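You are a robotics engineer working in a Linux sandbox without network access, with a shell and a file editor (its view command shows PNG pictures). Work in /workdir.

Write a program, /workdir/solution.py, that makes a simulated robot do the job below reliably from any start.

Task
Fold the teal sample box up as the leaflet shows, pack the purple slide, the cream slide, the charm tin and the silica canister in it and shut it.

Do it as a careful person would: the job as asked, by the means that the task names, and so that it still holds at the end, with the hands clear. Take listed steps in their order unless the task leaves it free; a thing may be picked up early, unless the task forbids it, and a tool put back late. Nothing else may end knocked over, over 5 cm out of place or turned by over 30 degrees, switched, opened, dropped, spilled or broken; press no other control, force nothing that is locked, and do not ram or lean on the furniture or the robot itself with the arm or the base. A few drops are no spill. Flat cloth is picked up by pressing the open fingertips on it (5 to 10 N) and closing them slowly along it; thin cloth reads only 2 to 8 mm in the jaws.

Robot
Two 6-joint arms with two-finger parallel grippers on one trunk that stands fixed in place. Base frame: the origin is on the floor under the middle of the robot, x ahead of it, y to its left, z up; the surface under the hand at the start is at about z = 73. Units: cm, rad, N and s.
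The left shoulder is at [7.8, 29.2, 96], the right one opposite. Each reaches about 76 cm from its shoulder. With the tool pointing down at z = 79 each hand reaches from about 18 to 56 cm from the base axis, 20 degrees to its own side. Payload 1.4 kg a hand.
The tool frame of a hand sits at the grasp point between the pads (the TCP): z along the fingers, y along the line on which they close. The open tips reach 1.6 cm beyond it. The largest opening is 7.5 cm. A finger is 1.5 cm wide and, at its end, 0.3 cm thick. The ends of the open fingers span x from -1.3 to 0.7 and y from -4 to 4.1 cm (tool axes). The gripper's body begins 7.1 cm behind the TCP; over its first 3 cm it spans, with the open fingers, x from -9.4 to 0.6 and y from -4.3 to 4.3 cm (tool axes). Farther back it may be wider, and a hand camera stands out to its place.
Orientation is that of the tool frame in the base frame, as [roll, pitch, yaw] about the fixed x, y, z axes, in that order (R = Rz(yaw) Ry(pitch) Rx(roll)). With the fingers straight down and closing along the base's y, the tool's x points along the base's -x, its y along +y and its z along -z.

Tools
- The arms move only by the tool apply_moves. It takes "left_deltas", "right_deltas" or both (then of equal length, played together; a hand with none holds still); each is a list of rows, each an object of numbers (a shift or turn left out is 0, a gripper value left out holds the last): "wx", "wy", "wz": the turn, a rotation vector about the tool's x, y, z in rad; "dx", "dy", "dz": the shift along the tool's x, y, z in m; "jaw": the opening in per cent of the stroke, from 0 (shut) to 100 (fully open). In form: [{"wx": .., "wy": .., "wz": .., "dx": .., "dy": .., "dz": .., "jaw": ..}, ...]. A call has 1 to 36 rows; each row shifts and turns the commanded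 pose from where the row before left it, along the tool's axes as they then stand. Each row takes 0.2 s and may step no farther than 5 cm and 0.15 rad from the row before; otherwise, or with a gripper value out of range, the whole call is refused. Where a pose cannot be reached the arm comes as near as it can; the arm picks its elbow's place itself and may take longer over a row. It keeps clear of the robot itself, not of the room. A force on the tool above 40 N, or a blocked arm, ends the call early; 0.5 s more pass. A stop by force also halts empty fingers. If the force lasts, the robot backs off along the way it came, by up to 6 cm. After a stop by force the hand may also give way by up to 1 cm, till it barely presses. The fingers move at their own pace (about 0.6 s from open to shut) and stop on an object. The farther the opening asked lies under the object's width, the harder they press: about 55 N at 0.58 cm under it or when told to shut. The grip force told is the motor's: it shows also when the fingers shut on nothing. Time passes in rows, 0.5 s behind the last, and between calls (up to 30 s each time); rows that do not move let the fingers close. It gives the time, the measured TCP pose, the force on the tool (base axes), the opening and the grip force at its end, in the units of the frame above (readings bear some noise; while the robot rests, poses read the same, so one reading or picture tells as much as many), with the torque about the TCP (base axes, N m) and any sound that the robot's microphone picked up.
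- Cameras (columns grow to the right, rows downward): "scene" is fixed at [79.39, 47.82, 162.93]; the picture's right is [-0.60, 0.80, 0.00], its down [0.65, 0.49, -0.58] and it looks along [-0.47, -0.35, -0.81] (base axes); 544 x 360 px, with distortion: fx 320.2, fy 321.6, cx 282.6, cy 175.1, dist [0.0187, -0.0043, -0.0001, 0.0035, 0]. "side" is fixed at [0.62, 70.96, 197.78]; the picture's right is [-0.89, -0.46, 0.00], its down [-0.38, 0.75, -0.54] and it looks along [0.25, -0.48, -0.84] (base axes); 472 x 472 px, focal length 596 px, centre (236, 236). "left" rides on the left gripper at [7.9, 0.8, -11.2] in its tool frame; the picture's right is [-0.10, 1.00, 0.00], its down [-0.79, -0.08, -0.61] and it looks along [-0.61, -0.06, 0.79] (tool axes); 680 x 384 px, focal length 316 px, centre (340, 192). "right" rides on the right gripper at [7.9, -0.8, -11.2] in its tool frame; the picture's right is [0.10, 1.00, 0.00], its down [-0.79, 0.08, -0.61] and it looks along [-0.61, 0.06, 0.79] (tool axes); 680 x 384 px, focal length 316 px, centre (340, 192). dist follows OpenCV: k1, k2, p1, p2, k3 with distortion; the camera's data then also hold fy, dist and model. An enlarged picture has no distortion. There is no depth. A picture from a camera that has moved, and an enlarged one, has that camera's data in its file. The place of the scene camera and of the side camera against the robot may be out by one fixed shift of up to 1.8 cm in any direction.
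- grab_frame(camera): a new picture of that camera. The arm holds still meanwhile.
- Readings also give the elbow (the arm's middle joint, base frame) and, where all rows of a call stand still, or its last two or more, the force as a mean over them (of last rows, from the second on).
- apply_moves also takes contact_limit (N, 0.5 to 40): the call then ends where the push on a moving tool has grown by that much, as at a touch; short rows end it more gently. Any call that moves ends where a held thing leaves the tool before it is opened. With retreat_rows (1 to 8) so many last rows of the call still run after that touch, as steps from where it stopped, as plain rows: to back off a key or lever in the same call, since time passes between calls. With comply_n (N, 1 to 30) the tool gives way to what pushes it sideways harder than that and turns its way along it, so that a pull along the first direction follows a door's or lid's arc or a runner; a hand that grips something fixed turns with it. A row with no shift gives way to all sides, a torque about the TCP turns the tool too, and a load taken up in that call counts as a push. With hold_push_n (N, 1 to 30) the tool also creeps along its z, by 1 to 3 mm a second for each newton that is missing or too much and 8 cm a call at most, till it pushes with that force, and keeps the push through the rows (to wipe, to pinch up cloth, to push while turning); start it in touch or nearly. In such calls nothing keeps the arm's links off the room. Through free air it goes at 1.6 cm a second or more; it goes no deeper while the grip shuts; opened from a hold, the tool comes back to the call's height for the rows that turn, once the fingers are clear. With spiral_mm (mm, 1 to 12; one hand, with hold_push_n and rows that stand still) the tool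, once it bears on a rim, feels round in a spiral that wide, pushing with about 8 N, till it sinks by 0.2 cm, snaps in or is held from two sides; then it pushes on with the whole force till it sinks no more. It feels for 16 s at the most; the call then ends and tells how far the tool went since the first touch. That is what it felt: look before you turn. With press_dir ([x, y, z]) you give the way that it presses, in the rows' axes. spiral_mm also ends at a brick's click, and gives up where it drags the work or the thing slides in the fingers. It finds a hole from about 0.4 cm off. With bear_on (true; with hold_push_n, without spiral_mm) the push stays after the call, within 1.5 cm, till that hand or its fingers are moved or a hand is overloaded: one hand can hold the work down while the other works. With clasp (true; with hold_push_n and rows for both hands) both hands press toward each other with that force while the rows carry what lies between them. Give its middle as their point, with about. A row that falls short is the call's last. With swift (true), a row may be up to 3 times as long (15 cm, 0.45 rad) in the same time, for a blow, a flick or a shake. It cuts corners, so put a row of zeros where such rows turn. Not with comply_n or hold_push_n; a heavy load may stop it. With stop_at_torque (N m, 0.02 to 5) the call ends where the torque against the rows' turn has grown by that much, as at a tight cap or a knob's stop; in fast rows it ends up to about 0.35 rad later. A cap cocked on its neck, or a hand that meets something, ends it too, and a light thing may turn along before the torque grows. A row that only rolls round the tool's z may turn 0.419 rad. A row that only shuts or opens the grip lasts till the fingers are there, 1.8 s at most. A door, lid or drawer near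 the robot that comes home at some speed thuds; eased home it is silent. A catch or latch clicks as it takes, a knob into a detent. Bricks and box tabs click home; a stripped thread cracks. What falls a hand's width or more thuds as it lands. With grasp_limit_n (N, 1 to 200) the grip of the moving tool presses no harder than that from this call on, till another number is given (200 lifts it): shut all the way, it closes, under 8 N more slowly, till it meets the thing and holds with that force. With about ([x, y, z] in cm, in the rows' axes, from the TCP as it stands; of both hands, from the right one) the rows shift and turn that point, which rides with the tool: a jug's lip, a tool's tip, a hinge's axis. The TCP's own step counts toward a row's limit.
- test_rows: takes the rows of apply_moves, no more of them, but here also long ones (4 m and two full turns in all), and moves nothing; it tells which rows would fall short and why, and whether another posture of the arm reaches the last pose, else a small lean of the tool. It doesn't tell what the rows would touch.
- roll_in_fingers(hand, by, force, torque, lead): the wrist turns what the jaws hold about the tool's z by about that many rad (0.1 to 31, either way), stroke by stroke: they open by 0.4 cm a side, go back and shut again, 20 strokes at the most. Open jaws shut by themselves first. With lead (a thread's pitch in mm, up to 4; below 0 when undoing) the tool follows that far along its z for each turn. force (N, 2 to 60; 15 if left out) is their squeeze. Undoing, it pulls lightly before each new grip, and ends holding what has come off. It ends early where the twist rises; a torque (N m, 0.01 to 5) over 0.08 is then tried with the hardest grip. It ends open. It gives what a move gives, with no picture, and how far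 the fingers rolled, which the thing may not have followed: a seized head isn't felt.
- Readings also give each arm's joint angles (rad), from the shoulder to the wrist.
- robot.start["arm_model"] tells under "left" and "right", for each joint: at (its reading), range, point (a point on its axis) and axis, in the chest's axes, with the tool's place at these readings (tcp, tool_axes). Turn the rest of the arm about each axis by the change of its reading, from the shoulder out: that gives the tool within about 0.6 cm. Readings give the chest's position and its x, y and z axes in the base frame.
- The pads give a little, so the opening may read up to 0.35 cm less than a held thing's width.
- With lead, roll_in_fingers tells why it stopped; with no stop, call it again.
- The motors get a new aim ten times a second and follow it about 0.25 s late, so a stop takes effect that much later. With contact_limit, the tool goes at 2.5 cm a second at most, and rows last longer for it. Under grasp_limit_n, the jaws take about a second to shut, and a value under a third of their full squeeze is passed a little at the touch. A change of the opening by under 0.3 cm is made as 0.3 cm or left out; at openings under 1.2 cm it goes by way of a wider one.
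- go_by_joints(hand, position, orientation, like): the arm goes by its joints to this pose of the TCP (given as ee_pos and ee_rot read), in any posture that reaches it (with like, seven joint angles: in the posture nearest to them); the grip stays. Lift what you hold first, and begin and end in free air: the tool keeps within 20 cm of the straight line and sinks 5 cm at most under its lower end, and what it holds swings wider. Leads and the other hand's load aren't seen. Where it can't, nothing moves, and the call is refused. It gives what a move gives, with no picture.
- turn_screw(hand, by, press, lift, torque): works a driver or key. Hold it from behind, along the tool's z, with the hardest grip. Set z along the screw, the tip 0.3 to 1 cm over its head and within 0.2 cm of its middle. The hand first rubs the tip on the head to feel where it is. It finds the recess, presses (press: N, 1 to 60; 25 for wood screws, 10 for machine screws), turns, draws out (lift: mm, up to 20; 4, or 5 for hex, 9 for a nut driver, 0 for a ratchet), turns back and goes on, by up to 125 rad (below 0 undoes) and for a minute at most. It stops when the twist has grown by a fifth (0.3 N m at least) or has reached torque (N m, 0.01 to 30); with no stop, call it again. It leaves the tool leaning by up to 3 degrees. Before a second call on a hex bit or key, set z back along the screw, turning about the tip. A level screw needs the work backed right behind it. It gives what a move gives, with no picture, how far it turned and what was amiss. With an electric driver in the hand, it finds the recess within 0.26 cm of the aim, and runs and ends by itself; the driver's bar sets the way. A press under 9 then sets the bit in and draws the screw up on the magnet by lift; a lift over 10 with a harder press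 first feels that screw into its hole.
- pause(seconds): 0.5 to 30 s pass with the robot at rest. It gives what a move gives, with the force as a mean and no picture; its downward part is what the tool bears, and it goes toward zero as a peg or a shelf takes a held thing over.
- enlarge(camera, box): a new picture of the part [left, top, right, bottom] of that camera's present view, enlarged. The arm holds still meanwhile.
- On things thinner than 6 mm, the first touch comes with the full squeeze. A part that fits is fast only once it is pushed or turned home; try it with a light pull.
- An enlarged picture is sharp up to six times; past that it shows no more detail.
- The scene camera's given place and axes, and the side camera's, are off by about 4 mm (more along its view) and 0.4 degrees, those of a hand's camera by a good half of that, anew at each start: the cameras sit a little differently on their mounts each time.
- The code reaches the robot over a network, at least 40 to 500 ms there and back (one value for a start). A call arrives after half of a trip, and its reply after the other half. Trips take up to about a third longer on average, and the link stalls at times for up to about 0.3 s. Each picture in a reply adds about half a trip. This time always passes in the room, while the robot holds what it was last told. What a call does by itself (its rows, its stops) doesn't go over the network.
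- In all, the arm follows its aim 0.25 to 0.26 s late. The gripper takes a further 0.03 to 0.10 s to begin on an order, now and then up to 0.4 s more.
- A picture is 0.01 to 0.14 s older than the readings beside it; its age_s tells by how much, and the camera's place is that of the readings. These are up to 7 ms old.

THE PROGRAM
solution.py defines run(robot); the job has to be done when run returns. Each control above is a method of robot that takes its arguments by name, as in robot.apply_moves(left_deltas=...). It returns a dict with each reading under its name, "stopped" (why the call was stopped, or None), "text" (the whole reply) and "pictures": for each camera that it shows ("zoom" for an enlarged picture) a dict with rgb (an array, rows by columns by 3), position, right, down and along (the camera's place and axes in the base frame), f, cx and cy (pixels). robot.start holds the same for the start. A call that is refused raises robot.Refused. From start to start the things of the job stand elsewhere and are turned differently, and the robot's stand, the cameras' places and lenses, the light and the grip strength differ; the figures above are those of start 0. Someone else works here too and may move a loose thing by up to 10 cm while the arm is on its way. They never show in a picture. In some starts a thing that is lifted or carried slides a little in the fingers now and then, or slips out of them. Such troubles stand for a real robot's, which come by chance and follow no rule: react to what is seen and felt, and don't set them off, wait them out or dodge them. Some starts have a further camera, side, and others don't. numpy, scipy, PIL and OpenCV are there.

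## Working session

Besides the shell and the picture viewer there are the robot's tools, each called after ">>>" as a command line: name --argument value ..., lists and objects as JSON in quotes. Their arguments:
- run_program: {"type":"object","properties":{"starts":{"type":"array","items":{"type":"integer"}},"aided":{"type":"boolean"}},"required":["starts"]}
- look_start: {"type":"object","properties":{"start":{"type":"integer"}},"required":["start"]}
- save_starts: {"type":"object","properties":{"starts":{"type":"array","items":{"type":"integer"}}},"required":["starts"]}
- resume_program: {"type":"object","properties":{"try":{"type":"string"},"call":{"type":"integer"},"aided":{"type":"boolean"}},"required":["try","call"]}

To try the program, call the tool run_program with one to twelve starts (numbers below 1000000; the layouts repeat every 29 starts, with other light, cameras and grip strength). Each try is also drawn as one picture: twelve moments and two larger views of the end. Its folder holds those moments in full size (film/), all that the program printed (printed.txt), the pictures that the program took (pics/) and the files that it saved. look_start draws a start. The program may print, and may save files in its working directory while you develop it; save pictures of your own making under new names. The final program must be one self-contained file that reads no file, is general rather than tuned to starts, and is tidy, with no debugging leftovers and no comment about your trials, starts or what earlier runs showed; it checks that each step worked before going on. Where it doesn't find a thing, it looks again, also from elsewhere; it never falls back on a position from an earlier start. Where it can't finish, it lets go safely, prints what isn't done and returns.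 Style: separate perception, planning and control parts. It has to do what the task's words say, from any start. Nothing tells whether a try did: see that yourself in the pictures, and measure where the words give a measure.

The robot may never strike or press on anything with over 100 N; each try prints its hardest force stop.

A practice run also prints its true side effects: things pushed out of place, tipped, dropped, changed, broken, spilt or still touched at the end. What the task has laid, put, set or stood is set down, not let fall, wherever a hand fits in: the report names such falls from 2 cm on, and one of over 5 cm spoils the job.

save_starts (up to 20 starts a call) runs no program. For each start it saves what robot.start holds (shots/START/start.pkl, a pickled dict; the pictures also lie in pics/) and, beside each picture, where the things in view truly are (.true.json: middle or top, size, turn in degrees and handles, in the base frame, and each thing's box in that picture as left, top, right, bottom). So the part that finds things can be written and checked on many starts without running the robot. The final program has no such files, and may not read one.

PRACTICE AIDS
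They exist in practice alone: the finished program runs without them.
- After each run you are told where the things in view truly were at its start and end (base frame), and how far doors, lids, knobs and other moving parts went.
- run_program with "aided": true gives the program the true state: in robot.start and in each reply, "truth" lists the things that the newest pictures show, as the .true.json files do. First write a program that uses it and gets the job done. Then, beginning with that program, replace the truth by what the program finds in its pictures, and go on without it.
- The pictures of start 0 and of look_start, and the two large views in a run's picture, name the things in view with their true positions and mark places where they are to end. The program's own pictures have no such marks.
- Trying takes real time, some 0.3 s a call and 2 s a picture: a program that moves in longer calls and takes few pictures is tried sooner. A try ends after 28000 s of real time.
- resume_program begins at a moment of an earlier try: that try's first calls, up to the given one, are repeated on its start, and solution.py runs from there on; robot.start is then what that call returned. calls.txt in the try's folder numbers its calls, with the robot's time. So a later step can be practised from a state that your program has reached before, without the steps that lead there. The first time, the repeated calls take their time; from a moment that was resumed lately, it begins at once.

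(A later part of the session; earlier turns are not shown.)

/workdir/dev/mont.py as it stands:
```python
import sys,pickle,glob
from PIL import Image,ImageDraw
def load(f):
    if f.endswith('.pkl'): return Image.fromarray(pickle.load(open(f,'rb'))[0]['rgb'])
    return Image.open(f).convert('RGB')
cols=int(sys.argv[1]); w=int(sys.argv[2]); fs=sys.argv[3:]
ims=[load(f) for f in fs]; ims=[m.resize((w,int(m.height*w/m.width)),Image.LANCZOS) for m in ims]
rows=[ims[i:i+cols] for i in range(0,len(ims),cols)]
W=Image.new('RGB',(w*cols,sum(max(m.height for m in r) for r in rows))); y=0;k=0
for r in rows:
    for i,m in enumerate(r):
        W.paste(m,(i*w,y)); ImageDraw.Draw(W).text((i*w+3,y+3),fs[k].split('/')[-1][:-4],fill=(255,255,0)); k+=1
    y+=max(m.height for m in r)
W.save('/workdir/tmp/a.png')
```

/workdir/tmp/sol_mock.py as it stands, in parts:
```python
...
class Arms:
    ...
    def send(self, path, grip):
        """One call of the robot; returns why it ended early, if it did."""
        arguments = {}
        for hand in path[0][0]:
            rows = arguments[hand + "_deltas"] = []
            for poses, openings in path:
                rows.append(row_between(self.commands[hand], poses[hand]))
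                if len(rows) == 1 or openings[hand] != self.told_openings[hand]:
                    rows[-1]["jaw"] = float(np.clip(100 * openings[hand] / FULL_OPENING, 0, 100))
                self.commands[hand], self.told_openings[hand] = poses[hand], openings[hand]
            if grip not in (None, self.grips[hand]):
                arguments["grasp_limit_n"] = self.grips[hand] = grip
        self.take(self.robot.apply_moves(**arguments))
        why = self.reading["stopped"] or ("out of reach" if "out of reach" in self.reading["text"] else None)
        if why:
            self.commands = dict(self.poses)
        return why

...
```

```bash
cd /workdir && awk '$1>=160 && $1<=203 || /^  /' runs/102_start0/log.txt | awk '/^16[0-9] /{p=1} p' | awk '/^204 /{exit} {print}' | grep -v "^      l gap" | cut -c1-200 | sed "s/apply_moves//; s/\['[a-z_', ]*\]//"; python3 dev/mont.py 2 680 runs/102_start0/v202_left.jpg runs/102_start0/v210_left.jpg runs/102_start0/v214_right.jpg runs/102_start0/v224_left.jpg
```

```text
160   None [] [38.5 7.8 -180.0] s+=6 s-=88 fe-=-17? be+=1 be-=-17
160 ## BEGIN left m=-0.55 p=[12.3 4.2 1.8] z=[0.00 0.50 -0.87] x=[-0.00 -0.87 -0.50]
161   None [] [38.5 7.8 -180.0] s+=6 s-=88 fe-=-17? be+=1 be-=-17
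162 LOOK left 0.92 n106 err[-0.1 -0.6 -1.2] 
163   None [] [38.8 7.8 180.0] t3 back=-1 lid=4 s+=28 s-=88? fe-=-17? be+=1 be-=-17
      feel push 1.4 lag 2.43 give 0.83
164   None [] [38.8 7.8 179.0] s+=46 s-=88? fe-=-17? be+=1 be-=-17
      feel push 3.4 lag 2.53 give 0.84
165   None [] [38.8 7.8 179.0] s+=104 s-=88? fe-=-17? be+=1 be-=-17
      feel push 5.9 lag -1.09 give 0.88
166   None [] [38.8 7.8 179.0] s+=118 s-=88 fe-=-17? be+=1 be-=-17
      feel push 5.0 lag -1.03 give 0.76
167   None [] [38.8 7.8 179.0] s+=129 s-=88 fe-=-17? be+=1 be-=-17
      feel push 4.1 lag -0.62 give 0.58
168   None [] [38.8 7.8 179.0] s+=136 s-=88 fe+=-1 fe-=-17? be+=-1 be-=-17
      feel push 3.3 lag 0.10 give 0.40
169   None [] [38.8 7.8 179.0] s+=136 s-=88 fe+=-2 fe-=-17? be+=-2 be-=-17
      feel push 3.5 lag 0.13 give 0.40
170   None [] [38.8 7.8 179.0] s+=103 s-=88? fe+=-11 fe-=-17? be+=-12 be-=-17
171   None [] [38.8 7.8 179.0] s+=85 s-=88? fe+=-11 fe-=-17? be+=-12 be-=-17
172   None [] [38.8 7.8 179.0] s+=85 s-=88 fe+=-11 fe-=-17? be+=-12 be-=-17
173   None [] [38.8 7.8 179.0] s+=85 s-=88 fe+=-11 fe-=-17? be+=-12 be-=-17
174   None [] [38.8 7.8 179.0] s+=85 s-=88? fe+=-11 fe-=-17 be+=-12? be-=-17?
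175 test []
176   None [] [38.8 7.8 179.0] s+=85 s-=88 fe+=-11 fe-=-17? be+=-12 be-=-17?
177 LOOK left 0.97 n306 err[-0.1 -0.7 -1.0] 
177 ## TRY the side+ wall does not stand ('side+',) 2
178   None [] [38.8 7.8 179.0] s+=85 s-=88? fe+=-11 fe-=-17 be+=-12? be-=-17?
179 test []
179 ## BEGIN left m=0.00 p=[-4.0 -4.9 1.9] z=[-0.01 0.26 -0.97] x=[-0.03 0.97 0.26]
180   None [] [38.8 7.8 179.0] s+=85 s-=88 fe+=-11 fe-=-17 be+=-12 be-=-17
181 LOOK left 0.96 n89 err[-0.1 -0.8 -1.1] 
182   None [] [38.8 7.8 179.0] s+=85 s-=88 fe+=-11 fe-=-17 be+=-12 be-=-17
182 ## BEGIN right m=-0.05 p=[8.3 4.4 7.7] z=[-0.33 -0.26 -0.91] x=[-0.09 0.97 -0.24]
183   None [] [38.8 7.8 179.0] s+=85 s-=88 fe+=-11 fe-=-17 be+=-12 be-=-17
184 LOOK right 0.74 n78 err[-0.1 -0.8 -1.1] 
185   None [] [38.8 7.8 179.0] s+=85 s-=88 fe+=-11 fe-=-17 be+=-12 be-=-17
      feel push 0.1 lag 0.00 give 0.67
186   None [] [38.8 7.8 179.0] s+=86 s-=88 fe+=-11 fe-=-17 be+=-12 be-=-17
      feel push 0.2 lag 0.21 give 0.64
187   None [] [38.8 7.8 179.0] s+=93 s-=88 fe+=-11 fe-=-17 be+=-12 be-=-17
      feel push 0.5 lag 0.05 give 0.61
188   None [] [38.8 7.8 179.0] s+=97 s-=88 fe+=-11 fe-=-17 be+=-12 be-=-17
      feel push 0.7 lag 0.17 give 0.57
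189   None [] [38.8 7.8 179.0] s+=102 s-=88 fe+=-11 fe-=-17 be+=-12 be-=-17
      feel push 1.1 lag 0.19 give 0.52
190   None [] [38.8 7.8 179.0] s+=110 s-=88 fe+=-11 fe-=-17 be+=-12 be-=-17
      feel push 1.5 lag 0.04 give 0.46
191   None [] [38.8 7.8 179.0] s+=116 s-=88 fe+=-11 fe-=-17 be+=-12 be-=-17
      feel push 1.7 lag 0.11 give 0.40
192   None [] [38.8 7.8 179.0] s+=123 s-=88 fe+=-11 fe-=-17 be+=-12 be-=-17
      feel push 2.1 lag 0.09 give 0.34
193   None [] [38.8 7.8 179.0] s+=132 s-=88 fe+=-11 fe-=-17 be+=-12 be-=-17
      feel push 2.5 lag -0.03 give 0.29
194   None [] [38.8 7.8 179.0] s+=138 s-=88 fe+=-11 fe-=-17 be+=-12 be-=-17
      feel push 2.6 lag 0.04 give 0.24
195   None [] [38.8 7.8 179.0] s+=138 s-=88 fe+=-11 fe-=-17 be+=-12 be-=-17
      feel push 2.7 lag 0.05 give 0.24
196   None [] [38.9 7.8 179.0] s+=120 s-=88 fe+=-38 fe-=-17 be+=-38 be-=-17
197   None [] [38.9 7.8 179.0] s+=92 s-=88 fe+=-38 fe-=-17 be+=-38 be-=-17
198   None [] [38.9 7.8 179.0] s+=92 s-=88 fe+=-38 fe-=-17 be+=-38 be-=-17
199   None [] [38.9 7.8 179.0] s+=92 s-=88 fe+=-38 fe-=-17 be+=-38 be-=-17
200 test []
201   None [] [38.9 7.8 179.0] s+=92 s-=88 fe+=-38 fe-=-17? be+=-38 be-=-17?
202 LOOK left 0.79 n239 err[-0.2 -0.7 -1.2] s+87/92 fe+-14/-38 be+-14/-38
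203   None [] [38.9 7.8 179.0] s+=92 s-=88? fe+=-38 fe-=-17 be+=-38? be-=-17?
```

View /workdir/tmp/a.png

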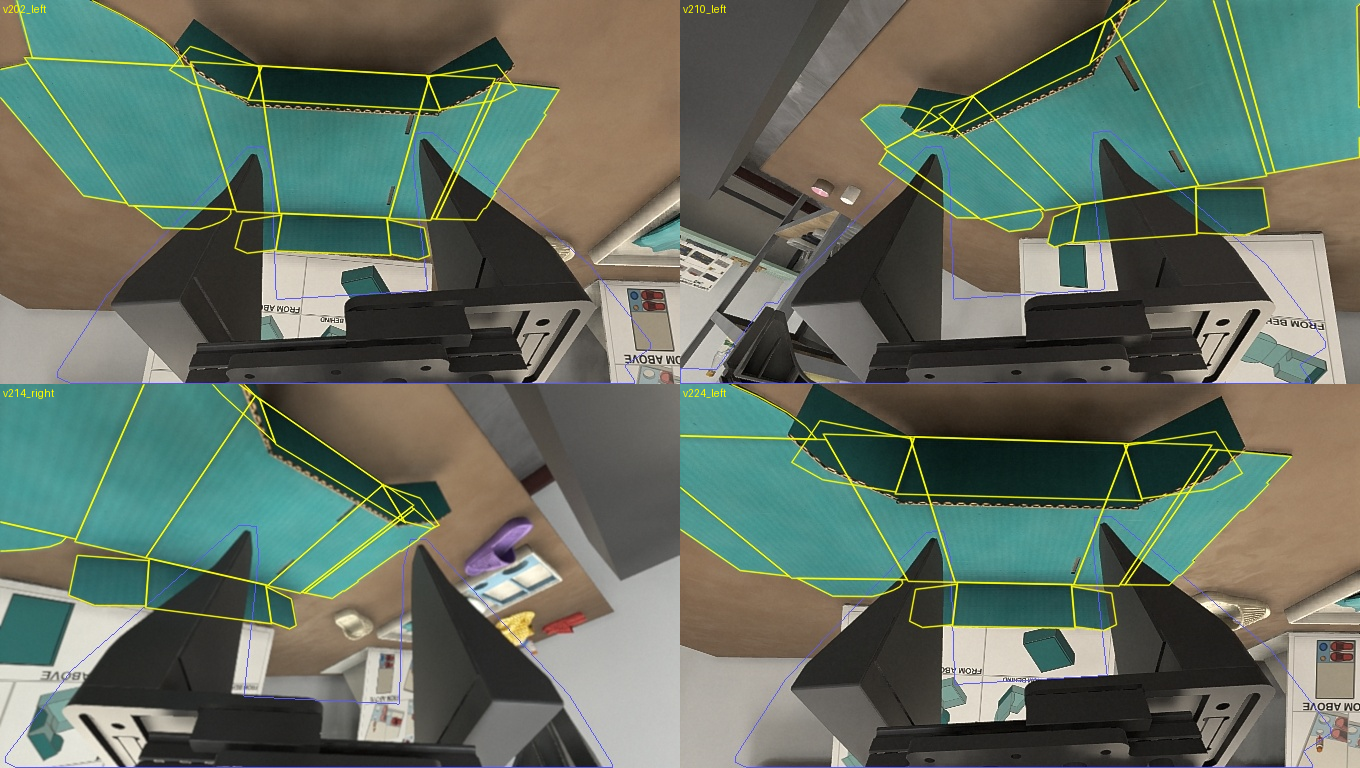

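```bash
cd /workdir && sed -n 1,440p src/b_perception.py
```

```text
# ======================================================================================================
# Perception: pictures
# ======================================================================================================

def sampled(image, pixels):
    u, v = np.moveaxis(pixels.astype(np.float32), -1, 0)
    return cv2.remap(image, u, v, cv2.INTER_LINEAR, borderMode=cv2.BORDER_REPLICATE)


def read_pose(reading, hand):
    return pose(reading[hand + "_ee_pos"], Rotation.from_euler("xyz", reading[hand + "_ee_rot"]).as_matrix())


def camera_pose(picture):
    axes = Rotation.from_matrix(np.stack([picture[key] for key in ("right", "down", "along")], 1))
    return pose(picture["position"], axes.as_matrix())


class View:
    """A hand camera's picture, its pose (axes: right, down, along) and the arms' readings."""

    def __init__(self, camera, picture, joints, openings):
        self.camera, self.joints, self.openings = camera, dict(joints), dict(openings)
        self.rgb, self.focal = picture["rgb"], picture["f"]
        self.centre = np.array([picture["cx"], picture["cy"]]) - 0.5
        if "dist" in picture:
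            lens, ideal = (np.array([[self.focal, 0, self.centre[0]], [0, fy, self.centre[1]], [0, 0, 1]])
                           for fy in (picture["fy"], self.focal))
            self.rgb = cv2.undistort(self.rgb, lens, np.array(picture["dist"], float), None, ideal)
        self.told = self.pose = camera_pose(picture)
        self.size = np.array(self.rgb.shape[1::-1])
        red, green, blue = np.moveaxis(cv2.GaussianBlur(self.rgb.astype(np.float32), (0, 0), 0.7), -1, 0)
        self.teal = np.minimum(green, 1.15 * blue) - red
        self.tint = self.teal / (green + 20)
        self.hidden = self.blank_mask()

    @cached_property
    def tones(self):
        return Tones(self)

    def shrunk(self, factor):
        small = copy.copy(self)
        small.focal, small.centre = self.focal / factor, self.centre / factor
        small.rgb, small.tint, small.hidden = (image[::factor, ::factor] for image in (self.rgb, self.tint, self.hidden))
        return small

    def blank_mask(self):
        return np.zeros(self.rgb.shape[:2], np.uint8)

    def local(self, points):
        return moved(inverse(self.pose), points)

    def pixels(self, points):
        local = self.local(points)
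        return local[..., :2] / np.maximum(local[..., 2:], 0.5) * self.focal + self.centre

    def shows(self, points, border=4):
        pixels = self.pixels(points)
        return (self.local(points)[..., 2] > 3) & ((pixels > border) & (pixels < self.size - 1 - border)).all(-1)

    def bares(self, points):
        """The share of the points that are in the picture and behind no arm."""
        return (self.shows(points) & (sampled(self.hidden, self.pixels(points)[None])[0] == 0)).mean()

    def on_level(self, pixels, z):
        """Where the rays through these pixels meet a level plane."""
        slopes = (np.asarray(pixels, float) - self.centre) / self.focal
        rays = slopes @ self.pose[:3, :2].T + self.pose[:3, 2]
        return self.pose[:3, 3] + rays * (z - self.pose[2, 3]) / rays[..., 2:]

    def paint(self, mask, corners, value=1):
        """Fills a polygon in space, as far as it lies before the camera."""
        local, kept = self.local(corners), []
        for a, b in zip(local, np.roll(local, -1, 0)):
            if a[2] >= 1:
                kept.append(a)
            if (a[2] >= 1) != (b[2] >= 1):
                kept.append(a + (b - a) * (1 - a[2]) / (b[2] - a[2]))
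        if len(kept) > 2:
            kept = np.array(kept)
            pixels = kept[:, :2] / kept[:, 2:] * self.focal + self.centre
            cv2.fillPoly(mask, [np.round(pixels * 8).astype(np.int32)], value, cv2.LINE_8, 3)

    def hide(self, points):
        """Marks the hull of these points as hiding what lies behind."""
        points = points[self.local(points)[:, 2] > 0.7]
        if len(points) > 2:
            cv2.fillConvexPoly(self.hidden, cv2.convexHull(self.pixels(points).astype(np.int32)), 1)


def finger_corners(opening, side):
    return np.array([(x, side * (opening / 2 + y), z) for x, y, z in (
        (0.6, -0.1, 1.7), (-0.9, -0.1, 1.7), (0.6, 0.4, 1.7), (-0.9, 0.4, 1.7), (0.6, -0.1, -7),
        (0.6, 2.7, -6), (0.6, 2.7, -8), (-9, 2.7, -7), (-9, -0.1, -7))])


FINGER_END = np.array([(0.54, 0.06, 1.6), (0.54, 0.29, 1.6), (-0.54, 0.03, 1.6), (0.54, 0.85, -1), (-3, 0.03, -1)])
PALM_CORNERS = np.array(list(itertools.product((0.8, -9.4), (-5.5, 5.5), (-6.6, -10))), float)
BALL = unit([p for p in itertools.product((-1, 0, 1), repeat=3) if any(p)])


def finger_shift(view, corners, fine=4):
    """How far (pixels) a dark finger's end lies from where these corners of it should be; None if it is not made out."""
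    pixels = view.pixels(corners)
    origin, size, slack = pixels[0] - (22, 8), np.array([44, 32]), 18
    wedge = np.ones(size[::-1] * fine, np.uint8)
    cv2.fillConvexPoly(wedge, cv2.convexHull(np.round((pixels - origin) * fine * 8).astype(np.int32)), 0, cv2.LINE_8, 3)
    grid = np.moveaxis(np.mgrid[:(size[1] + 2 * slack) * fine, :(size[0] + 2 * slack) * fine][::-1], 0, -1)
    colour = sampled(np.float32(view.rgb.max(-1) - 0.5 * view.rgb.min(-1)), origin - slack + grid / fine)
    _, match, _, spot = cv2.minMaxLoc(cv2.matchTemplate(colour, np.float32(wedge), cv2.TM_CCOEFF_NORMED))
    return np.array(spot) / fine - slack if match > 0.83 else None


def hide_arms(view, belief):
    view.hidden[:] = 0
    for hand, arm in belief.arms.items():
        tool, joints, _ = arm.chain(belief.actual(hand, view.joints[hand]))
        for side in (1, -1):
            view.hide(moved(tool, finger_corners(view.openings[hand], side)))
        view.hide(moved(tool, PALM_CORNERS))
        if hand != view.camera:
            links = [*joints[1:5], moved(tool, (-4.4, 0, -10)), moved(tool, (8.5, 0, -12.5))]
            for a, b, radius in zip(links, links[1:], (6, 6, 5.5, 5.5, 4)):
                view.hide(np.vstack([a + radius * BALL, b + radius * BALL]))
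    view.hidden = cv2.dilate(view.hidden, np.ones((7, 7), np.uint8))


# ======================================================================================================
# Perception: the edges of the box
# ======================================================================================================

def blank_chart():
    """The flat blank drawn in millimetres, each panel with its number from 1 on."""
    chart = np.zeros((700, 700), np.uint8)
    for i, panel in enumerate(PANELS.values()):
        cv2.fillPoly(chart, [np.round(panel.outline * 10 + 350).astype(np.int32)], i + 1)
    return chart


def panel_at(points):
    """The index of the panel at points of the flat blank; -1 beside it."""
    u, v = np.clip(np.round(points[:, :2] * 10 + 350), 0, 699).astype(int).T
    return CHART[v, u].astype(int) - 1


def rim_samples():
    rims = [edge_samples(panel.outline, 0.5) for panel in PANELS.values()]
    owners = np.concatenate([np.full(len(points), i) for i, (points, _) in enumerate(rims)])
    return *map(np.vstack, zip(*rims)), owners


CHART = blank_chart()
RIM_POINTS, RIM_DIRECTIONS, RIM_OWNERS = rim_samples()
RIM_IS_CUT = panel_at(RIM_POINTS + 0.3 * RIM_DIRECTIONS[:, ::-1] * (1, -1)) < 0
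RIM_IS_CUT |= np.isin(RIM_OWNERS, [i for i, name in enumerate(PANELS) if "ear" in name]) & (abs(RIM_POINTS[:, 1]) > 7.4)
MOVED_BY = np.array([[crease in creases_under(name) for crease in CREASES] for name in PANELS])


@dataclass
class Edges:
    """Points at which the box's teal ends in a picture, with their panels and their outward normals (pixels)."""
    points: np.ndarray
    owners: np.ndarray
    normals: np.ndarray


def covered(box, eye, points):
    """Whether a panel lies between the eye and each point."""
    hits = np.zeros(len(points), bool)
    for i, name in enumerate(PANELS):
        to_panel = inverse(box.frames[name])
        start, rays = moved(to_panel, eye), (points - eye) @ to_panel[:3, :3].T
        share = (CARD * (start[2] > 0) - start[2]) / (rays[:, 2] + 1e-9)
        hits |= (share > 0) & (share < 0.992) & (panel_at(start + share[:, None] * rays) == i)
    return hits


def silhouette(view, box):
    mask = view.blank_mask()
    for name, panel in PANELS.items():
        view.paint(mask, moved(box.frames[name], lifted(panel.outline, CARD / 2)))
    return mask


def outline(view, box, inside=True):
    """The box's silhouette, rounded at the creases, and inside of it the card's cut edges, which are brown."""
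    eye = view.pose[:3, 3]
    middles, along, outward, front = np.zeros((4, len(RIM_POINTS), 3))
    for i, name in enumerate(PANELS):
        frame, own = box.frames[name], RIM_OWNERS == i
        middles[own], along[own] = moved(frame, lifted(RIM_POINTS[own], CARD / 2)), RIM_DIRECTIONS[own] @ frame[:3, :2].T
        outward[own], front[own] = np.cross(along[own], frame[:3, 2]), frame[:3, 2] * np.sign((eye - frame[:3, 3]) @ frame[:3, 2])
    rays = unit(middles - eye)
    aside = unit(np.cross(along, rays))
    aside *= np.sign((aside * outward).sum(1, keepdims=True))
    points = middles + CARD / 2 * np.where(RIM_IS_CUT[:, None], front, aside)
    pixels = view.pixels(middles)
    normals = unit((view.pixels(middles + 0.05 * along) - pixels)[:, ::-1] * (1, -1) + 1e-9)
    normals *= np.sign(((view.pixels(middles + 0.05 * aside) - pixels) * normals).sum(1, keepdims=True))
    cut = RIM_IS_CUT & (((pixels - view.pixels(points)) * normals).sum(1) > 0.8) & inside
    across = sampled(silhouette(view, box), pixels[:, None] + normals[:, None] * np.array([-2.5, 2.5, 4, 5.5])[:, None])
    kept = view.shows(points) & (across[:, 0] > 0) & (cut | ~across[:, 1:].any(1)) & ((rays * front).sum(1) < -0.1)
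    kept &= sampled(view.hidden, pixels[None])[0] == 0
    if inside:
        kept[kept] = ~(covered(box, eye, middles[kept]) & across[kept, 1:].any(1))
    return Edges(points[kept], RIM_OWNERS[kept], normals[kept])


def edge_offsets(view, edges, reach):
    """How far out (pixels) the step from teal to something else lies at each point, and if there is one."""
    if not len(edges.points):
        return np.zeros(0), np.zeros(0, bool)
    steps = np.arange(-reach - 3, reach + 3.01, 0.5)
    pixels = view.pixels(edges.points)[:, None] + edges.normals[:, None] * steps[:, None]
    teal, tint, hidden = (sampled(image, pixels) for image in (view.teal, view.tint, view.hidden))
    inner, outer, steps = tint[:, :-8], np.minimum(tint[:, 6:-2], tint[:, 8:]), steps[4:-4]
    drop = np.where((inner > 0.17) & (outer < 0.6 * inner) & (hidden[:, 8:] == 0), teal[:, 2:-6] - teal[:, 6:-2], 0)
    best = np.argmax(np.cbrt(np.maximum(drop - 3, 0)) * (1 - 0.5 * abs(steps) / (reach + 1)), 1).clip(1, len(steps) - 2)
    for _ in range(3):
        a, b, c = (drop[np.arange(len(best)), best + k] for k in (-1, 0, 1))
        best = (best + (c > b) - (a > b) * 1).clip(1, len(steps) - 2)
    a, b, c = (drop[np.arange(len(best)), best + k] for k in (-1, 0, 1))
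    return steps[best] + 0.5 * np.clip(0.5 * (a - c) / np.minimum(a - 2 * b + c, -1e-6), -1, 1), b > 6


def agreement(view, box):
    """Counts the edge points that the picture bears out, less those that it does not."""
    offsets, found = edge_offsets(view, outline(view, box), 5)
    return (found * np.exp(-(offsets / 3) ** 2) - 0.4).sum()


def mismatch(view, box):
    """The teal that joins the box's silhouette from outside, and what is not teal within it, as shares of its area."""
    small = view.shrunk(2)
    drawn, teal = silhouette(small, box), (small.tint > 0.2) & (small.hidden == 0)
    within, beyond = (cv2.erode(mask, np.ones((7, 7))) > small.hidden for mask in (drawn, 1 - drawn))
    patches = cv2.connectedComponents(cv2.erode(teal.astype(np.uint8), np.ones((3, 3))))[1]
    joined = np.isin(patches, patches[within]) & (patches > 0)
    return np.array([(joined & beyond).sum(), (within & ~teal).sum()]) / (within.sum() + 500)


def climbed(score, state, strides):
    """The best score and state that hill climbing finds; a state is an x and a y, followed by angles."""
    best, steps = score(state), np.diag([1, 1] + [5] * (len(state) - 2))
    for stride in strides:
        for _ in range(4 + 2 * len(state)):
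            tries = state + stride * np.vstack([steps, -steps])
            scores = [score(attempt) for attempt in tries]
            if max(scores) <= best:
                break
            best, state = max(scores), tries[np.argmax(scores)]
    return best, state


def likeliest_box(view, box, loose, anywhere):
    """The box that covers the most teal, with the loose creases at any angle: near its last place, or anywhere."""
    small = view.shrunk(4)
    worth = np.where(small.tint > 0.17, 1.0, -1.0) * (small.hidden == 0)

    def shaped(state):
        return (box.folded(dict(zip(loose, state[3:]))) if loose else box).at(state[:3])

    def score(state):
        return worth[silhouette(small, shaped(state)) > 0].sum()

    if anywhere:
        places = np.array(list(itertools.product((34, 42, 50), (-12, 0, 12), range(0, 360, 20))), float)
    else:
        places = place_of(box.place) + list(itertools.product((-7, 0, 7), (-7, 0, 7), (-20, 0, 20)))
    guesses = sorted((np.r_[place, [box.angles[name] for name in loose]] for place in places), key=score, reverse=True)
    rough = max((climbed(score, guess, (3, 1.5)) for guess in guesses[:10 if anywhere else 4]), key=lambda result: result[0])
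    return shaped(climbed(score, rough[1], (0.8, 0.4))[1])


# ======================================================================================================
# Perception: one Kalman filter for the errors of arms and cameras and for the state of the box
# ======================================================================================================

PLAY = np.radians([0.12, 0.15, 0.15, 0.3, 0.3, 0.3])
PLAY_RANGE = 0.8


@dataclass
class Fit:
    """A state that suits a picture, the panels of the edge points sought in it, and which of them were there."""
    mean: np.ndarray
    cov: np.ndarray
    box: Box
    owners: np.ndarray
    fitting: np.ndarray

    def share(self):
        return self.fitting.sum() / max(1, len(self.fitting))

    def score(self):
        return (self.fitting - 0.4).sum()

    def shows(self, name):
        """Whether the edges that hang on this crease were made out."""
        fitting = self.fitting[MOVED_BY[self.owners, CREASES.index(name)]]
        return fitting.sum() >= max(7, 0.7 * len(fitting))

    def is_sound(self, view):
        """Whether most edges were found, and the areas agree too; an open box may show samples."""
        spill, holes = mismatch(view, self.box)
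        shut = self.box.angles["back"] + self.box.angles["lid"] > 150
        return self.share() > 0.65 and self.fitting.sum() > 15 and spill < 0.1 and holes < (0.12 if shut else 0.5)


class Belief:
    """Holds each joint's fixed offset and its changing play, the cameras' mounts, and the box."""

    def __init__(self, start):
        self.arms = {hand: Kinematics(start, hand) for hand in HANDS}
        self.cameras = {hand: inverse(read_pose(start, hand)) @ camera_pose(start["pictures"][hand]) for hand in HANDS}
        spreads = {"place": (50, 50, 90), "creases": [0.3] * len(CREASES)}
        for hand in HANDS:
            spreads[hand, "offset"] = np.radians([1.2, 1.5, 1.7, 2.2, 2, 2])
            spreads[hand, "play"] = PLAY
            spreads[hand, "mount"] = [0.2] * 3 + [0.005] * 3
        ends = np.cumsum([len(spread) for spread in spreads.values()])
        self.slots = {key: slice(end - len(spreads[key]), end) for key, end in zip(spreads, ends)}
        self.mean = np.zeros(ends[-1])
        self.cov = np.diag(np.concatenate(list(spreads.values())) ** 2)
        self.last_joints = {hand: np.zeros(6) for hand in HANDS}

    def __getitem__(self, key):
        return self.mean[self.slots[key]]

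    @property
    def box(self):
        return Box(flat_pose(*self["place"]), dict(zip(CREASES, self["creases"])))

    def nearness(self, hand, joints):
        """How much of the play that was seen last still holds at these joints."""
        distance = np.linalg.norm(joints - self.last_joints[hand], axis=-1, keepdims=True)
        return np.exp(-(distance / PLAY_RANGE) ** 2)

    def joint_errors(self, hand, joints):
        return self[hand, "offset"] + self[hand, "play"] * self.nearness(hand, joints) + self.arms[hand].sag(joints)

    def actual(self, hand, joints):
        return joints + self.joint_errors(hand, joints)

    def forget(self, index, spread, value=None):
        """Sets entries anew, with no tie to what was known."""
        index = np.atleast_1d(np.arange(len(self.mean))[index])
        self.cov[index] = self.cov[:, index] = 0
        self.cov[index, index] = np.square(spread)
        if value is not None:
            self.mean[index] = value

    def expect(self, angles, spread):
        for name, angle in angles.items():
            self.forget(self.slots["creases"].start + CREASES.index(name), spread, angle)

    def spread(self, name):
        return math.sqrt(np.diag(self.cov)[self.slots["creases"]][CREASES.index(name)])

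    def doubtful(self):
        return [name for name in CREASES if self.spread(name) > 3]

    def loosen(self, key, spread):
        slot = self.slots[key]
        self.cov[slot, slot] += np.diag(np.square(spread))

    def carry_play(self, hand, joints):
        slot, kept = self.slots[hand, "play"], self.nearness(hand, joints)[0]
        self.mean[slot] *= kept
        self.cov[slot] *= kept
        self.cov[:, slot] *= kept
        self.loosen((hand, "play"), PLAY * math.sqrt(1.05 - kept ** 2))
        self.last_joints[hand] = joints

    def locate(self, view):
        """Sets the view's camera pose; returns how it shifts and turns with each entry of the state."""
        hand, slopes = view.camera, np.zeros((6, len(self.mean)))
        arm, joints, mount = self.arms[hand], self.actual(hand, view.joints[hand]), self[hand, "mount"]
        view.pose = arm.tool(joints) @ inverse(arm.tool(view.joints[hand])) @ view.told @ pose(mount[:3], turned(mount[3:]))
        for part in ("offset", "play"):
            slopes[:, self.slots[hand, part]] = arm.jacobian(joints, view.pose[:3, 3])
        slopes[:, self.slots[hand, "mount"]] = np.kron(np.eye(2), view.pose[:3, :3])
        return slopes

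    def align(self, view):
        """Learns how the camera sits on its mount from where the ends of the open fingers show."""
        hand, mount = view.camera, self.slots[view.camera, "mount"]
        tool = self.arms[hand].tool(self.actual(hand, view.joints[hand]))
        self.locate(view)
        ends = [moved(tool, (FINGER_END + EY * view.openings[hand] / 2) * (1, side, 1)) for side in (1, -1)]
        shifts = [finger_shift(view, corners) for corners in ends]
        if view.openings[hand] < 5 or any(shift is None for shift in shifts):
            return
        slopes = np.zeros((4, len(self.mean)))
        for row, (corners, normal) in zip(slopes, itertools.product(ends, np.eye(2))):
            local = view.local(corners[0])
            gradient = np.append(normal, -normal @ local[:2] / local[2]) * view.focal / local[2]
            row[mount] = -np.r_[gradient, np.cross(local, gradient)]
        noise = np.kron(np.full((2, 2), 3.0) + 0.3 * np.eye(2), np.eye(2))
        gain = self.cov @ slopes.T @ np.linalg.inv(slopes @ self.cov @ slopes.T + noise)
        self.mean = self.mean + gain @ np.concatenate(shifts)
        self.cov = self.cov - gain @ slopes @ self.cov

    def edge_slopes(self, view, box, edges, camera_slopes):
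        """How each edge point moves along its normal with each entry of the state."""
        local, points = view.local(edges.points), edges.points
        depthwise = -(edges.normals * local[:, :2]).sum(1) / local[:, 2]
        gradient = (np.c_[edges.normals, depthwise] * view.focal / local[:, 2:]) @ view.pose[:3, :3].T
        slopes = -np.c_[gradient, np.cross(points - view.pose[:3, 3], gradient)] @ camera_slopes

        def turning(point, axis):
            return np.radians(np.cross(points - point, gradient) @ axis)

        slopes[:, self.slots["place"]] = np.c_[gradient[:, :2], turning(box.place[:3, 3], EZ)]
        folds = np.stack([turning(*box.crease(name)) for name in CREASES], 1)
        slopes[:, self.slots["creases"]] = folds * MOVED_BY[edges.owners]
        return slopes

    def fit(self, view, guess, reaches):
        """Iterated update from a first guess, with edges sought ever nearer; changes nothing yet."""
        prior, root = self.mean, np.linalg.cholesky(self.cov + 1e-12 * np.eye(len(self.mean)))
        whitened = np.linalg.solve(root, guess - prior)
        for reach in reaches:
            self.mean = prior + root @ whitened
            box, camera_slopes = self.box, self.locate(view)
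            edges = outline(view, box, inside=reach <= 8)
            offsets, found = edge_offsets(view, edges, reach)
            slopes, step = self.edge_slopes(view, box, edges, camera_slopes) @ root, 0 * whitened
            for scale in max(0.5, reach / 5) * np.array([2, 2, 1, 1, 1, 1]):
                weights = found / (12 * (scale ** 2 + (offsets - slopes @ step) ** 2))
                information = slopes.T @ (slopes * weights[:, None]) + np.eye(len(prior))
                step = np.linalg.solve(information, slopes.T @ (weights * offsets) - whitened)
            whitened = whitened + step
        self.mean = prior + root @ whitened
        self.locate(view)
        fit = Fit(self.mean, root @ np.linalg.solve(information, root.T), self.box, edges.owners,
                  found & (abs(offsets - slopes @ step) < 1.1 + 0.05 * view.focal / view.local(edges.points)[:, 2]))
        self.mean = prior
```

```bash
cd /workdir && sed -n 440,616p src/b_perception.py
```

```text
        self.mean = prior
        return fit

    def with_best_angle(self, view, fit, name):
        """A guess with one crease at the angle that suits the picture best."""
        index = self.slots["creases"].start + CREASES.index(name)
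        expected, spread = self.mean[index], math.sqrt(self.cov[index, index])
        angles = np.arange(max(-40 if "ear" in name else 0, expected - 3 * spread), min(130, expected + 3 * spread), 2.5)
        guess = fit.mean.copy()
        guess[index] = max(angles, key=lambda angle: agreement(view, fit.box.folded({name: angle}))
                           - ((angle - expected) / spread) ** 2 / 2)
        return guess

    def best_fit(self, view, guess):
        """Fits the whole, then each crease that is in doubt; None if the picture does not bear the result out."""
        fit = max((self.fit(view, guess, (30, 20, 12, 8, 8, 5, 3)[first:]) for first in (0, 2, 3)), key=Fit.score)
        for name in self.doubtful():
            fit = self.fit(view, self.with_best_angle(view, fit, name), (5, 3))
        fit = self.fit(view, fit.mean, (3,))
        return fit if fit.is_sound(view) else None

    def update(self, view, anywhere=False):
        """Takes a hand camera's picture in, if the box can be made out in it; returns the fit or None."""
        self.carry_play(view.camera, view.joints[view.camera])
        self.loosen("creases", [np.clip(abs(angle) / 25, 0.1, 1) * (self.spread(name) < 2.5) for name, angle in self.box.angles.items()])
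        self.align(view)
        self.locate(view)
        hide_arms(view, self)
        fit = None if anywhere else self.best_fit(view, self.mean)
        if not fit or fit.share() < 0.8:
            self.locate(view)
            guess, known = self.mean.copy(), self.cov.copy()
            likeliest = likeliest_box(view, self.box, [name for name in CREASES if self.spread(name) > 6], anywhere)
            guess[:3 + len(CREASES)] = *place_of(likeliest.place), *likeliest.angles.values()
            guess[2] = self.mean[2] + wrapped(guess[2] - self.mean[2])
            self.loosen("place", (50, 50, 500) if anywhere else (5, 5, 15))
            elsewhere, self.cov = self.best_fit(view, guess), known
            if elsewhere and elsewhere.share() > 0.8 and elsewhere.score() > (1.3 * fit.score() if fit else 0) + 12:
                fit = elsewhere
        if fit:
            unseen = {name: (self.box.angles[name], self.spread(name)) for name in self.doubtful() if not fit.shows(name)}
            self.mean, self.cov = fit.mean, fit.cov
            for name, (angle, spread) in unseen.items():
                self.expect({name: angle}, spread)
        self.locate(view)
        return fit


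# ======================================================================================================
# Perception: the samples and the table
# ======================================================================================================

class Tones:
    """Which pixels of a view show the bare table, and which the samples' colours."""

    def __init__(self, view):
        red, green, blue = np.moveaxis(np.log(cv2.GaussianBlur(view.rgb.astype(np.float32), (0, 0), 1) + 4), -1, 0)
        shade = np.dstack([red - green, blue - green, green])
        brown = (abs(shade[..., :2] - (0.21, -0.23)) < 0.12).all(-1) & (view.hidden == 0)
        shade -= np.median(shade[brown], 0) if brown.any() else (0.21, -0.23, 4.7)
        plain = (abs(shade) < (0.06, 0.07, 0.6)).all(-1) & brown
        sums = cv2.blur(np.dstack([shade, 1 + 0 * red]) * plain[..., None], (161, 161))
        redness, blueness, brightness = np.moveaxis(shade - sums[..., :3] / (sums[..., 3:] + 0.02), -1, 0)
        self.bare = (abs(redness) < 0.065) & (abs(blueness) < 0.085) & (brightness < 0.3)
        rosy = (redness > 0.15) & (blueness > 0.17) & (blueness < redness + 0.2)
        self.purple = (blueness > 0.33) & (redness > -0.25) & (brightness < 0.4) & ~rosy
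        self.pale = ~self.bare & (redness > -0.3) & (abs(blueness - 0.15) < 0.27) & (brightness > -0.2) & ~self.purple | rosy
        self.pink = self.pale & (redness > -0.08) & (blueness > 0.17)


def figure(view, sample):
    """The sample's silhouette in a view; of the tin only the top, since its side mirrors the table."""
    mask = view.blank_mask()
    for part in sample.parts:
        shown = part[part[:, 2] > 0] if sample.parts is TIN else part
        pixels = view.pixels(moved(flat_pose(*sample.place), shown))
        cv2.fillConvexPoly(mask, cv2.convexHull(np.round(pixels * 8).astype(np.int32)), 1, cv2.LINE_8, 3)
    return mask


def blob_places(view, coloured, sample):
    """First guesses from the patches of a sample's colour that have about its size."""
    count, labels, stats, _ = cv2.connectedComponentsWithStats(cv2.erode(coloured.astype(np.uint8), np.ones((3, 3))))
    for i in np.flatnonzero(stats[1:, cv2.CC_STAT_AREA] > 25) + 1:
        points = view.on_level(np.argwhere(labels == i)[::3, ::-1], TABLE + 1.8)
        spreads, axes = np.linalg.eigh(np.cov(points[:, :2].T))
        length = 4 * math.sqrt(spreads[1])
        if view.local(points)[:, 2].min() > 5 and (7 < length < 19 if sample.is_slide else 1.5 < length < 6):
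            yield np.array([*points.mean(0)[:2], heading(axes[:, 1]) + 90])


def sightings(view, box, sample):
    """The places at which a view may show the sample, each with its credibility from 0 to 1."""
    tones, visible = view.tones, view.hidden == 0
    coloured = (tones.purple if "purple" in sample.name else tones.pale) & visible
    worth = (2 * coloured.astype(np.float32) - 1) * visible
    ground = tones.bare | (silhouette(view, box) > 0) & ~coloured

    def score(place):
        mask = figure(view, sample.at(place))
        return cv2.mean(worth, mask)[0] * cv2.countNonZero(mask)

    guesses = list(blob_places(view, coloured, sample))
    if sample.place is not None and view.shows(sample.cloud()).mean() > 0.5:
        guesses.append(sample.place)
    for guess in guesses:
        fits = [climbed(score, guess + (0, 0, turn), (0.8, 0.3, 0.1)) for turn in ((0, 180) if sample.is_slide else (0,))]
        seen = sample.at(max(fits, key=lambda fit: fit[0])[1] * (1, 1, sample.is_slide))
        mask, cloud = figure(view, seen), seen.cloud()
        distance = cv2.distanceTransform(1 - mask, cv2.DIST_L2, 3) * view.local(cloud)[:, 2].mean() / view.focal
        inside, ring = (mask > 0) & visible, (distance > 0.3) & (distance < 1.2) & visible
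        if view.bares(cloud) > 0.5 and inside.any() and ring.any():
            pink = tones.pink[inside].mean()
            hue = 0.6 + 0.4 * pink if sample.parts is TIN else 1 - 0.7 * pink
            yield view.bares(cloud) * coloured[inside].mean() * ground[ring].mean() * hue, seen


def best_sighting(views, box, sample, plausible):
    """The sample where the views agree on it most, or None."""
    found = [(weight, seen) for view in views for weight, seen in sightings(view, box, sample)
             if weight > 0.55 and plausible(seen)]

    def support(sighting):
        return sighting[0] + sum(weight ** 2 for weight, seen in found if seen.distance(sighting[1]) < 3)

    return max(found, key=support)[1] if found else None


CELL = 0.5
CELLS = np.stack(np.meshgrid(np.arange(5, 95, CELL), np.arange(-80, 80, CELL), [TABLE], indexing="ij"), -1)[:, :, 0]


def cells_near(points, distance):
    return cKDTree(points[:, :2]).query(CELLS[..., :2], distance_upper_bound=distance)[0] < distance


class Table:
    """The table's near edge and right end, and what stands on it besides the things of the job."""

    def __init__(self, views, known):
        seen = bare = 0
        for view in views:
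            pixels = view.pixels(CELLS)
            shown = view.shows(CELLS, 0) & (sampled(view.hidden, pixels) == 0) & (unit(view.pose[:3, 3] - CELLS)[..., 2] > 0.45)
            seen, bare = seen + shown, bare + shown * sampled(view.tones.bare.astype(np.uint8), pixels)
        share, known = bare / np.maximum(seen, 1), cells_near(known, 2)
        worth = np.where(seen > 0, 2 * share - 1, -0.05) * ~known * (CELLS[..., :2] < (62, 35)).all(-1)
        self.frame = self.corner(worth * ((worth > 0) | (np.cumsum(worth > 0.9, 0) < 12)))
        taken = (share < 0.25) & (seen > 0) & ~known & (self.inset(CELLS) > 2)
        taken = cv2.morphologyEx(taken.astype(np.uint8), cv2.MORPH_OPEN, np.ones((7, 7))) > 0
        self.obstacles = self.relief(taken)
        self.free = CELLS[(seen > 0) & ~taken & (self.inset(CELLS) > 0)]

    @staticmethod
    def corner(worth):
        """The frame whose first quadrant takes in the most worth."""
        def best(yaw):
            local = CELLS[..., :2].reshape(-1, 2) @ rotation(EZ, yaw)[:2, :2]
            bins = np.arange(5, 75, CELL), np.arange(-85, 70, CELL)
            sums = np.histogram2d(*local.T, bins, weights=worth.ravel())[0][::-1, ::-1].cumsum(0).cumsum(1)[::-1, ::-1]
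            i, j = np.unravel_index(sums.argmax(), sums.shape)
            return sums.max(), flat_pose(0, 0, yaw) @ pose((bins[0][i], bins[1][j], 0))

        return max(map(best, np.arange(-5, 5.1, 0.5)), key=lambda result: result[0])[1]

    def relief(self, taken):
        """Points on the obstacles: what stands at the back is taken to be tall and to lean away, the rest to be low."""
        behind = moved(inverse(self.frame), CELLS)[..., 0] > 37
        low = taken & (np.cumsum(taken & ~behind, 0) > 0) & (np.cumsum(np.diff(taken, axis=0, prepend=0) > 0, 0) == 1)
        heights = np.where(low, 7, np.minimum(2 * CELL * np.cumsum(taken & ~low, 0), 35))
        rim = taken & (cv2.erode(taken.astype(np.uint8), np.ones((3, 3))) == 0)
        points = CELLS + heights[..., None] * EZ
        return np.vstack([points[::4, ::4][taken[::4, ::4]], points[rim][::3], CELLS[rim & low][::3] + 3 * EZ])

    def inset(self, points):
        """How far points lie in from the table's edges."""
        return moved(inverse(self.frame), points)[..., :2].min(-1)
```

```bash
cd /workdir && cat tmp/lib.py tmp/ed.py; cat dev/ev.py; for s in 2 3 5 6 8; do cat runs/102_start$s/printed.txt | cut -c1-250; echo; done
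```

```text
import sys,glob,pickle,time
exec(''.join(open(f).read() for f in sorted(glob.glob('/workdir/src/[a-z]_*.py'))+['/workdir/dev/dbg.py']))
def start(s): return pickle.load(open(f'/workdir/shots/{s}/start.pkl','rb'))
sys.path.insert(0,'/workdir/tmp'); from lay import truth as true_things
def load(f):
    cam,told,focal,centre,rgb,joints,openings,truth,fresh,mean,*pre=pickle.load(open(f,'rb'))
    v=View(cam,dict(rgb=rgb,f=focal,cx=centre[0]+.5,cy=centre[1]+.5,position=told[:3,3],right=told[:3,0],down=told[:3,1],along=told[:3,2]),joints,openings)
    v.pre=pre[0] if pre else None
    return v,truth,fresh,mean
def views(folder,own=True):
    """views located with the belief at the time (own) or after the survey"""
    ck=pickle.load(open(folder+'/ck_survey.pkl','rb')); b=Belief(start(0)); b.arms={h:Kinematics(ck['start'],h) for h in HANDS}; out=[]
    for f in sorted(glob.glob(folder+'/v*.vw')):
        v,t,fr,mean=load(f); v.n=int(f.split('/v')[-1][:3]); b.mean=(mean if own or v.n>ck['n'] else ck['mean']).copy(); b.last_joints=dict(v.joints); b.locate(v); hide_arms(v,b); v.truth=t; v.box=b.box; v.survey=v.n<=ck['n']; out.append(v)
    return out
def grid(ims,cols,out='/workdir/tmp/a.png'):
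    ims=list(ims)
    while len(ims)%cols: ims.append(0*ims[0])
    cv2.imwrite(out,np.vstack([np.hstack(ims[i:i+cols]) for i in range(0,len(ims),cols)])[...,::-1])
def replay(f):
    """belief before this view, and the view"""
    import os
    j=offjob(sorted(glob.glob(os.path.dirname(f)+'/ck_*.pkl') or ['/workdir/runs/084_start4/ck_0.pkl'])[0]); v,t,fr,mean=load(f); b=j.belief
    if v.pre: b.mean,b.cov,b.last_joints=v.pre
    else: b.mean=mean
    v.truth=t; v.true={k:t[n]['now'] for k,n in TRUE_NAMES.items() if n in t}; return b,v
def marked(v,box,k=2,reach=3):
    im=cv2.resize(v.rgb,None,fx=k,fy=k,interpolation=cv2.INTER_CUBIC); e=outline(v,box); o,f=edge_offsets(v,e,reach)
    for p,oo,ff in zip(v.pixels(e.points),o,f): cv2.circle(im,tuple(int(t) for t in (p+.5)*k),2,(0,255,0) if ff and abs(oo)<1.6 else (255,255,0) if ff else (255,0,0),-1)
    return im
def sub(f,a,b,n=1):
    s=open(f).read(); assert s.count(a)>=1,(f,a); open(f,'w').write(s.replace(a,b) if n==0 else s.replace(a,b,n))
G,P,C,K,W,T=('/workdir/src/'+x+'.py' for x in('a_geometry','b_perception','c_planning','d_control','e_worker','f_task')); D='/workdir/dev/dbg.py'
"""events of a run: ev.py RUN FIRST LAST [crease names to show]"""
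import sys,re,glob
d=sorted(glob.glob(f'/workdir/runs/{int(sys.argv[1].split("_")[0]):03d}_'+('start'+sys.argv[1].split('_')[1] if '_' in sys.argv[1] else '*')))[0]
a,b=int(sys.argv[2]),int(sys.argv[3]); names=sys.argv[4:]; n=0; last=None; out=[]
for l in open(d+'/log.txt'):
    m=re.match(r'(\d+) (\S+)',l)
    if m: n=int(m.group(1))
    if not a<=n<=b: continue
    if not m:
        if names and 'feel' in l and out: out[-1]+=' '+re.sub(r'feel push (\S+) lag (\S+) give (\S+)',r'P\1 L\2',l.strip())
        continue
    k=m.group(2)
    if k=='apply_moves':
        st=re.search(r"\] (.*?) \[(.*?)\] (\[.*?\])(.*)",l)
        vals=dict(re.findall(r'(\S+?)=(-?\d+)',st.group(4))); cur=(st.group(3),[vals.get(x,'0') for x in names])
        if st.group(1)!='None' or st.group(2): out.append(f"{n} {st.group(1)[:150]} {st.group(2)[:80]}")
        if names and cur!=last: out.append(f"{n} {l.split()[2][2]} {cur[0] if not last or cur[0]!=last[0] else ''} {' '.join(cur[1])}")
        last=cur
    elif k=='test':
        if '[]' not in l: out.append(l.strip()[:150])
    elif k=='LOOK':
        if '/' in l or float(l.split()[3])<.75: out.append(l.strip())
    else: out.append(l.strip()[:170].replace('## ',''))
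print(' | '.join(out) if names else '\n'.join(out))
0 c29 [22.0 -55.7 -0.5]
1 c65 purp>table crea>table
2 c207 boxx2 s-=7 box s-=87 box s+=11 s+=86x2
3 c315 fe+=96 be+=93 fe-=95 be-=90 s+=87
4 c387 inner=7 front=44 front=90 tabs
5 c515 w-=9 w-=95 w+=13 box w+=93 flap=8 flap=53 back=32
6 c538 purp>box purp>box
7 c553 crea>box
8 c572 char>box
9 c588 sili>box
10 c626 lid=85 lid=85
END [44.0 7.4 179.0] front=90 top=85 inner=94 back=88? lid=95 flap=85 s+=90 s-=90? fe+=90 fe-=90 be+=90? be-=90? w+=93 w-=94? purp[-2.4 -2.2 2.5] crea[-2.4 3.9 2.5] char[7.2 -1.7 1.4] sili[7.4 3.2 1.8]

0 c29 [19.0 -60.7 -0.5]
1 c63 purp>table crea>table
2 c187 boxx2 !stopped in row 11 (right hand): the arm was blocked (hand on s+=16x2 s+=90 box s-=14 s-=85
3 c285 fe-=96 be-=97 fe+=95 box be+=91
4 c348 inner=6 front=44 front=89
5 c494 w+=12x3 w+=94 box w-=10 w-=93 flap=8 flap=55 back=32
6 c512 purp>box
7 c529 crea>box
8 c556 char>box !stopped in row 8 (right hand): the force on the tool passed  char>box
9 c572 sili>box
10 c614 lid=87 lid=85
END [41.7 -6.3 0.0] front=90 top=87 inner=92 back=88? lid=95 flap=85 s+=90? s-=90 fe+=90 fe-=90 be+=90? be-=90? w+=94? w-=93 purp[2.1 -1.3 2.5] crea[1.5 4.2 2.5] char[-7.3 -2.1 1.4] sili[-7.6 2.7 1.8]

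0 c29 [22.5 -65.5 0.0]
1 c71 purp>table purp>table crea>table
2 c219 boxx2 s-=9 s-=88 box s+=15x2 s+=88x2
FAIL the ears 303 out of reach fe+=95 !out of reach box !out of reach be+=93x2 [43.0 8.2 -179.0] s+=88 s-=87? fe+=94 fe-=-16? be+=-17 be-=-16?

0 c29 [27.5 -50.5 0.0]
1 c64 purp>table sili>table
2 c200 boxx2 s-=8x2 s-=89 box s+=14 s+=88x2
3 c304 fe+=95 be+=94 fe-=94 box be-=91
4 c379 inner=7 front=43 front=90 tabs
5 c503 w-=11 w-=94 box w+=10 w+=93 flap=8 flap=53 back=31
6 c519 purp>box
7 c563 crea>box (no way) crea>table crea>table crea>box
8 c580 char>box
9 c597 sili>box
10 c639 lid=84 lid=84
END [42.4 6.7 -179.0] front=90 top=87 inner=92 back=88? lid=95 flap=85 s+=90 s-=90? fe+=90 fe-=90 be+=90 be-=90? w+=92 w-=93? purp[-1.6 -2.4 2.5] crea[-2.1 3.5 2.5] char[7.1 -1.8 1.4] sili[7.6 3.2 1.8]

0 c29 [29.0 -60.5 0.0]
1 c47 purp>table
2 c136 box s-=11 s-=89 box s+=13 s+=85
3 c251 fe+=95 be+=92 fe-=93 box be-=90 s+=86
FAIL the front wall 366 the tabs do not click home inner=7x2 front=43 front=90 tabsx4 [39.2 6.0 -178.0] front=90 top=79 inner=100 s+=89 s-=89 fe+=90 fe-=90 be+=93 be-=90
```

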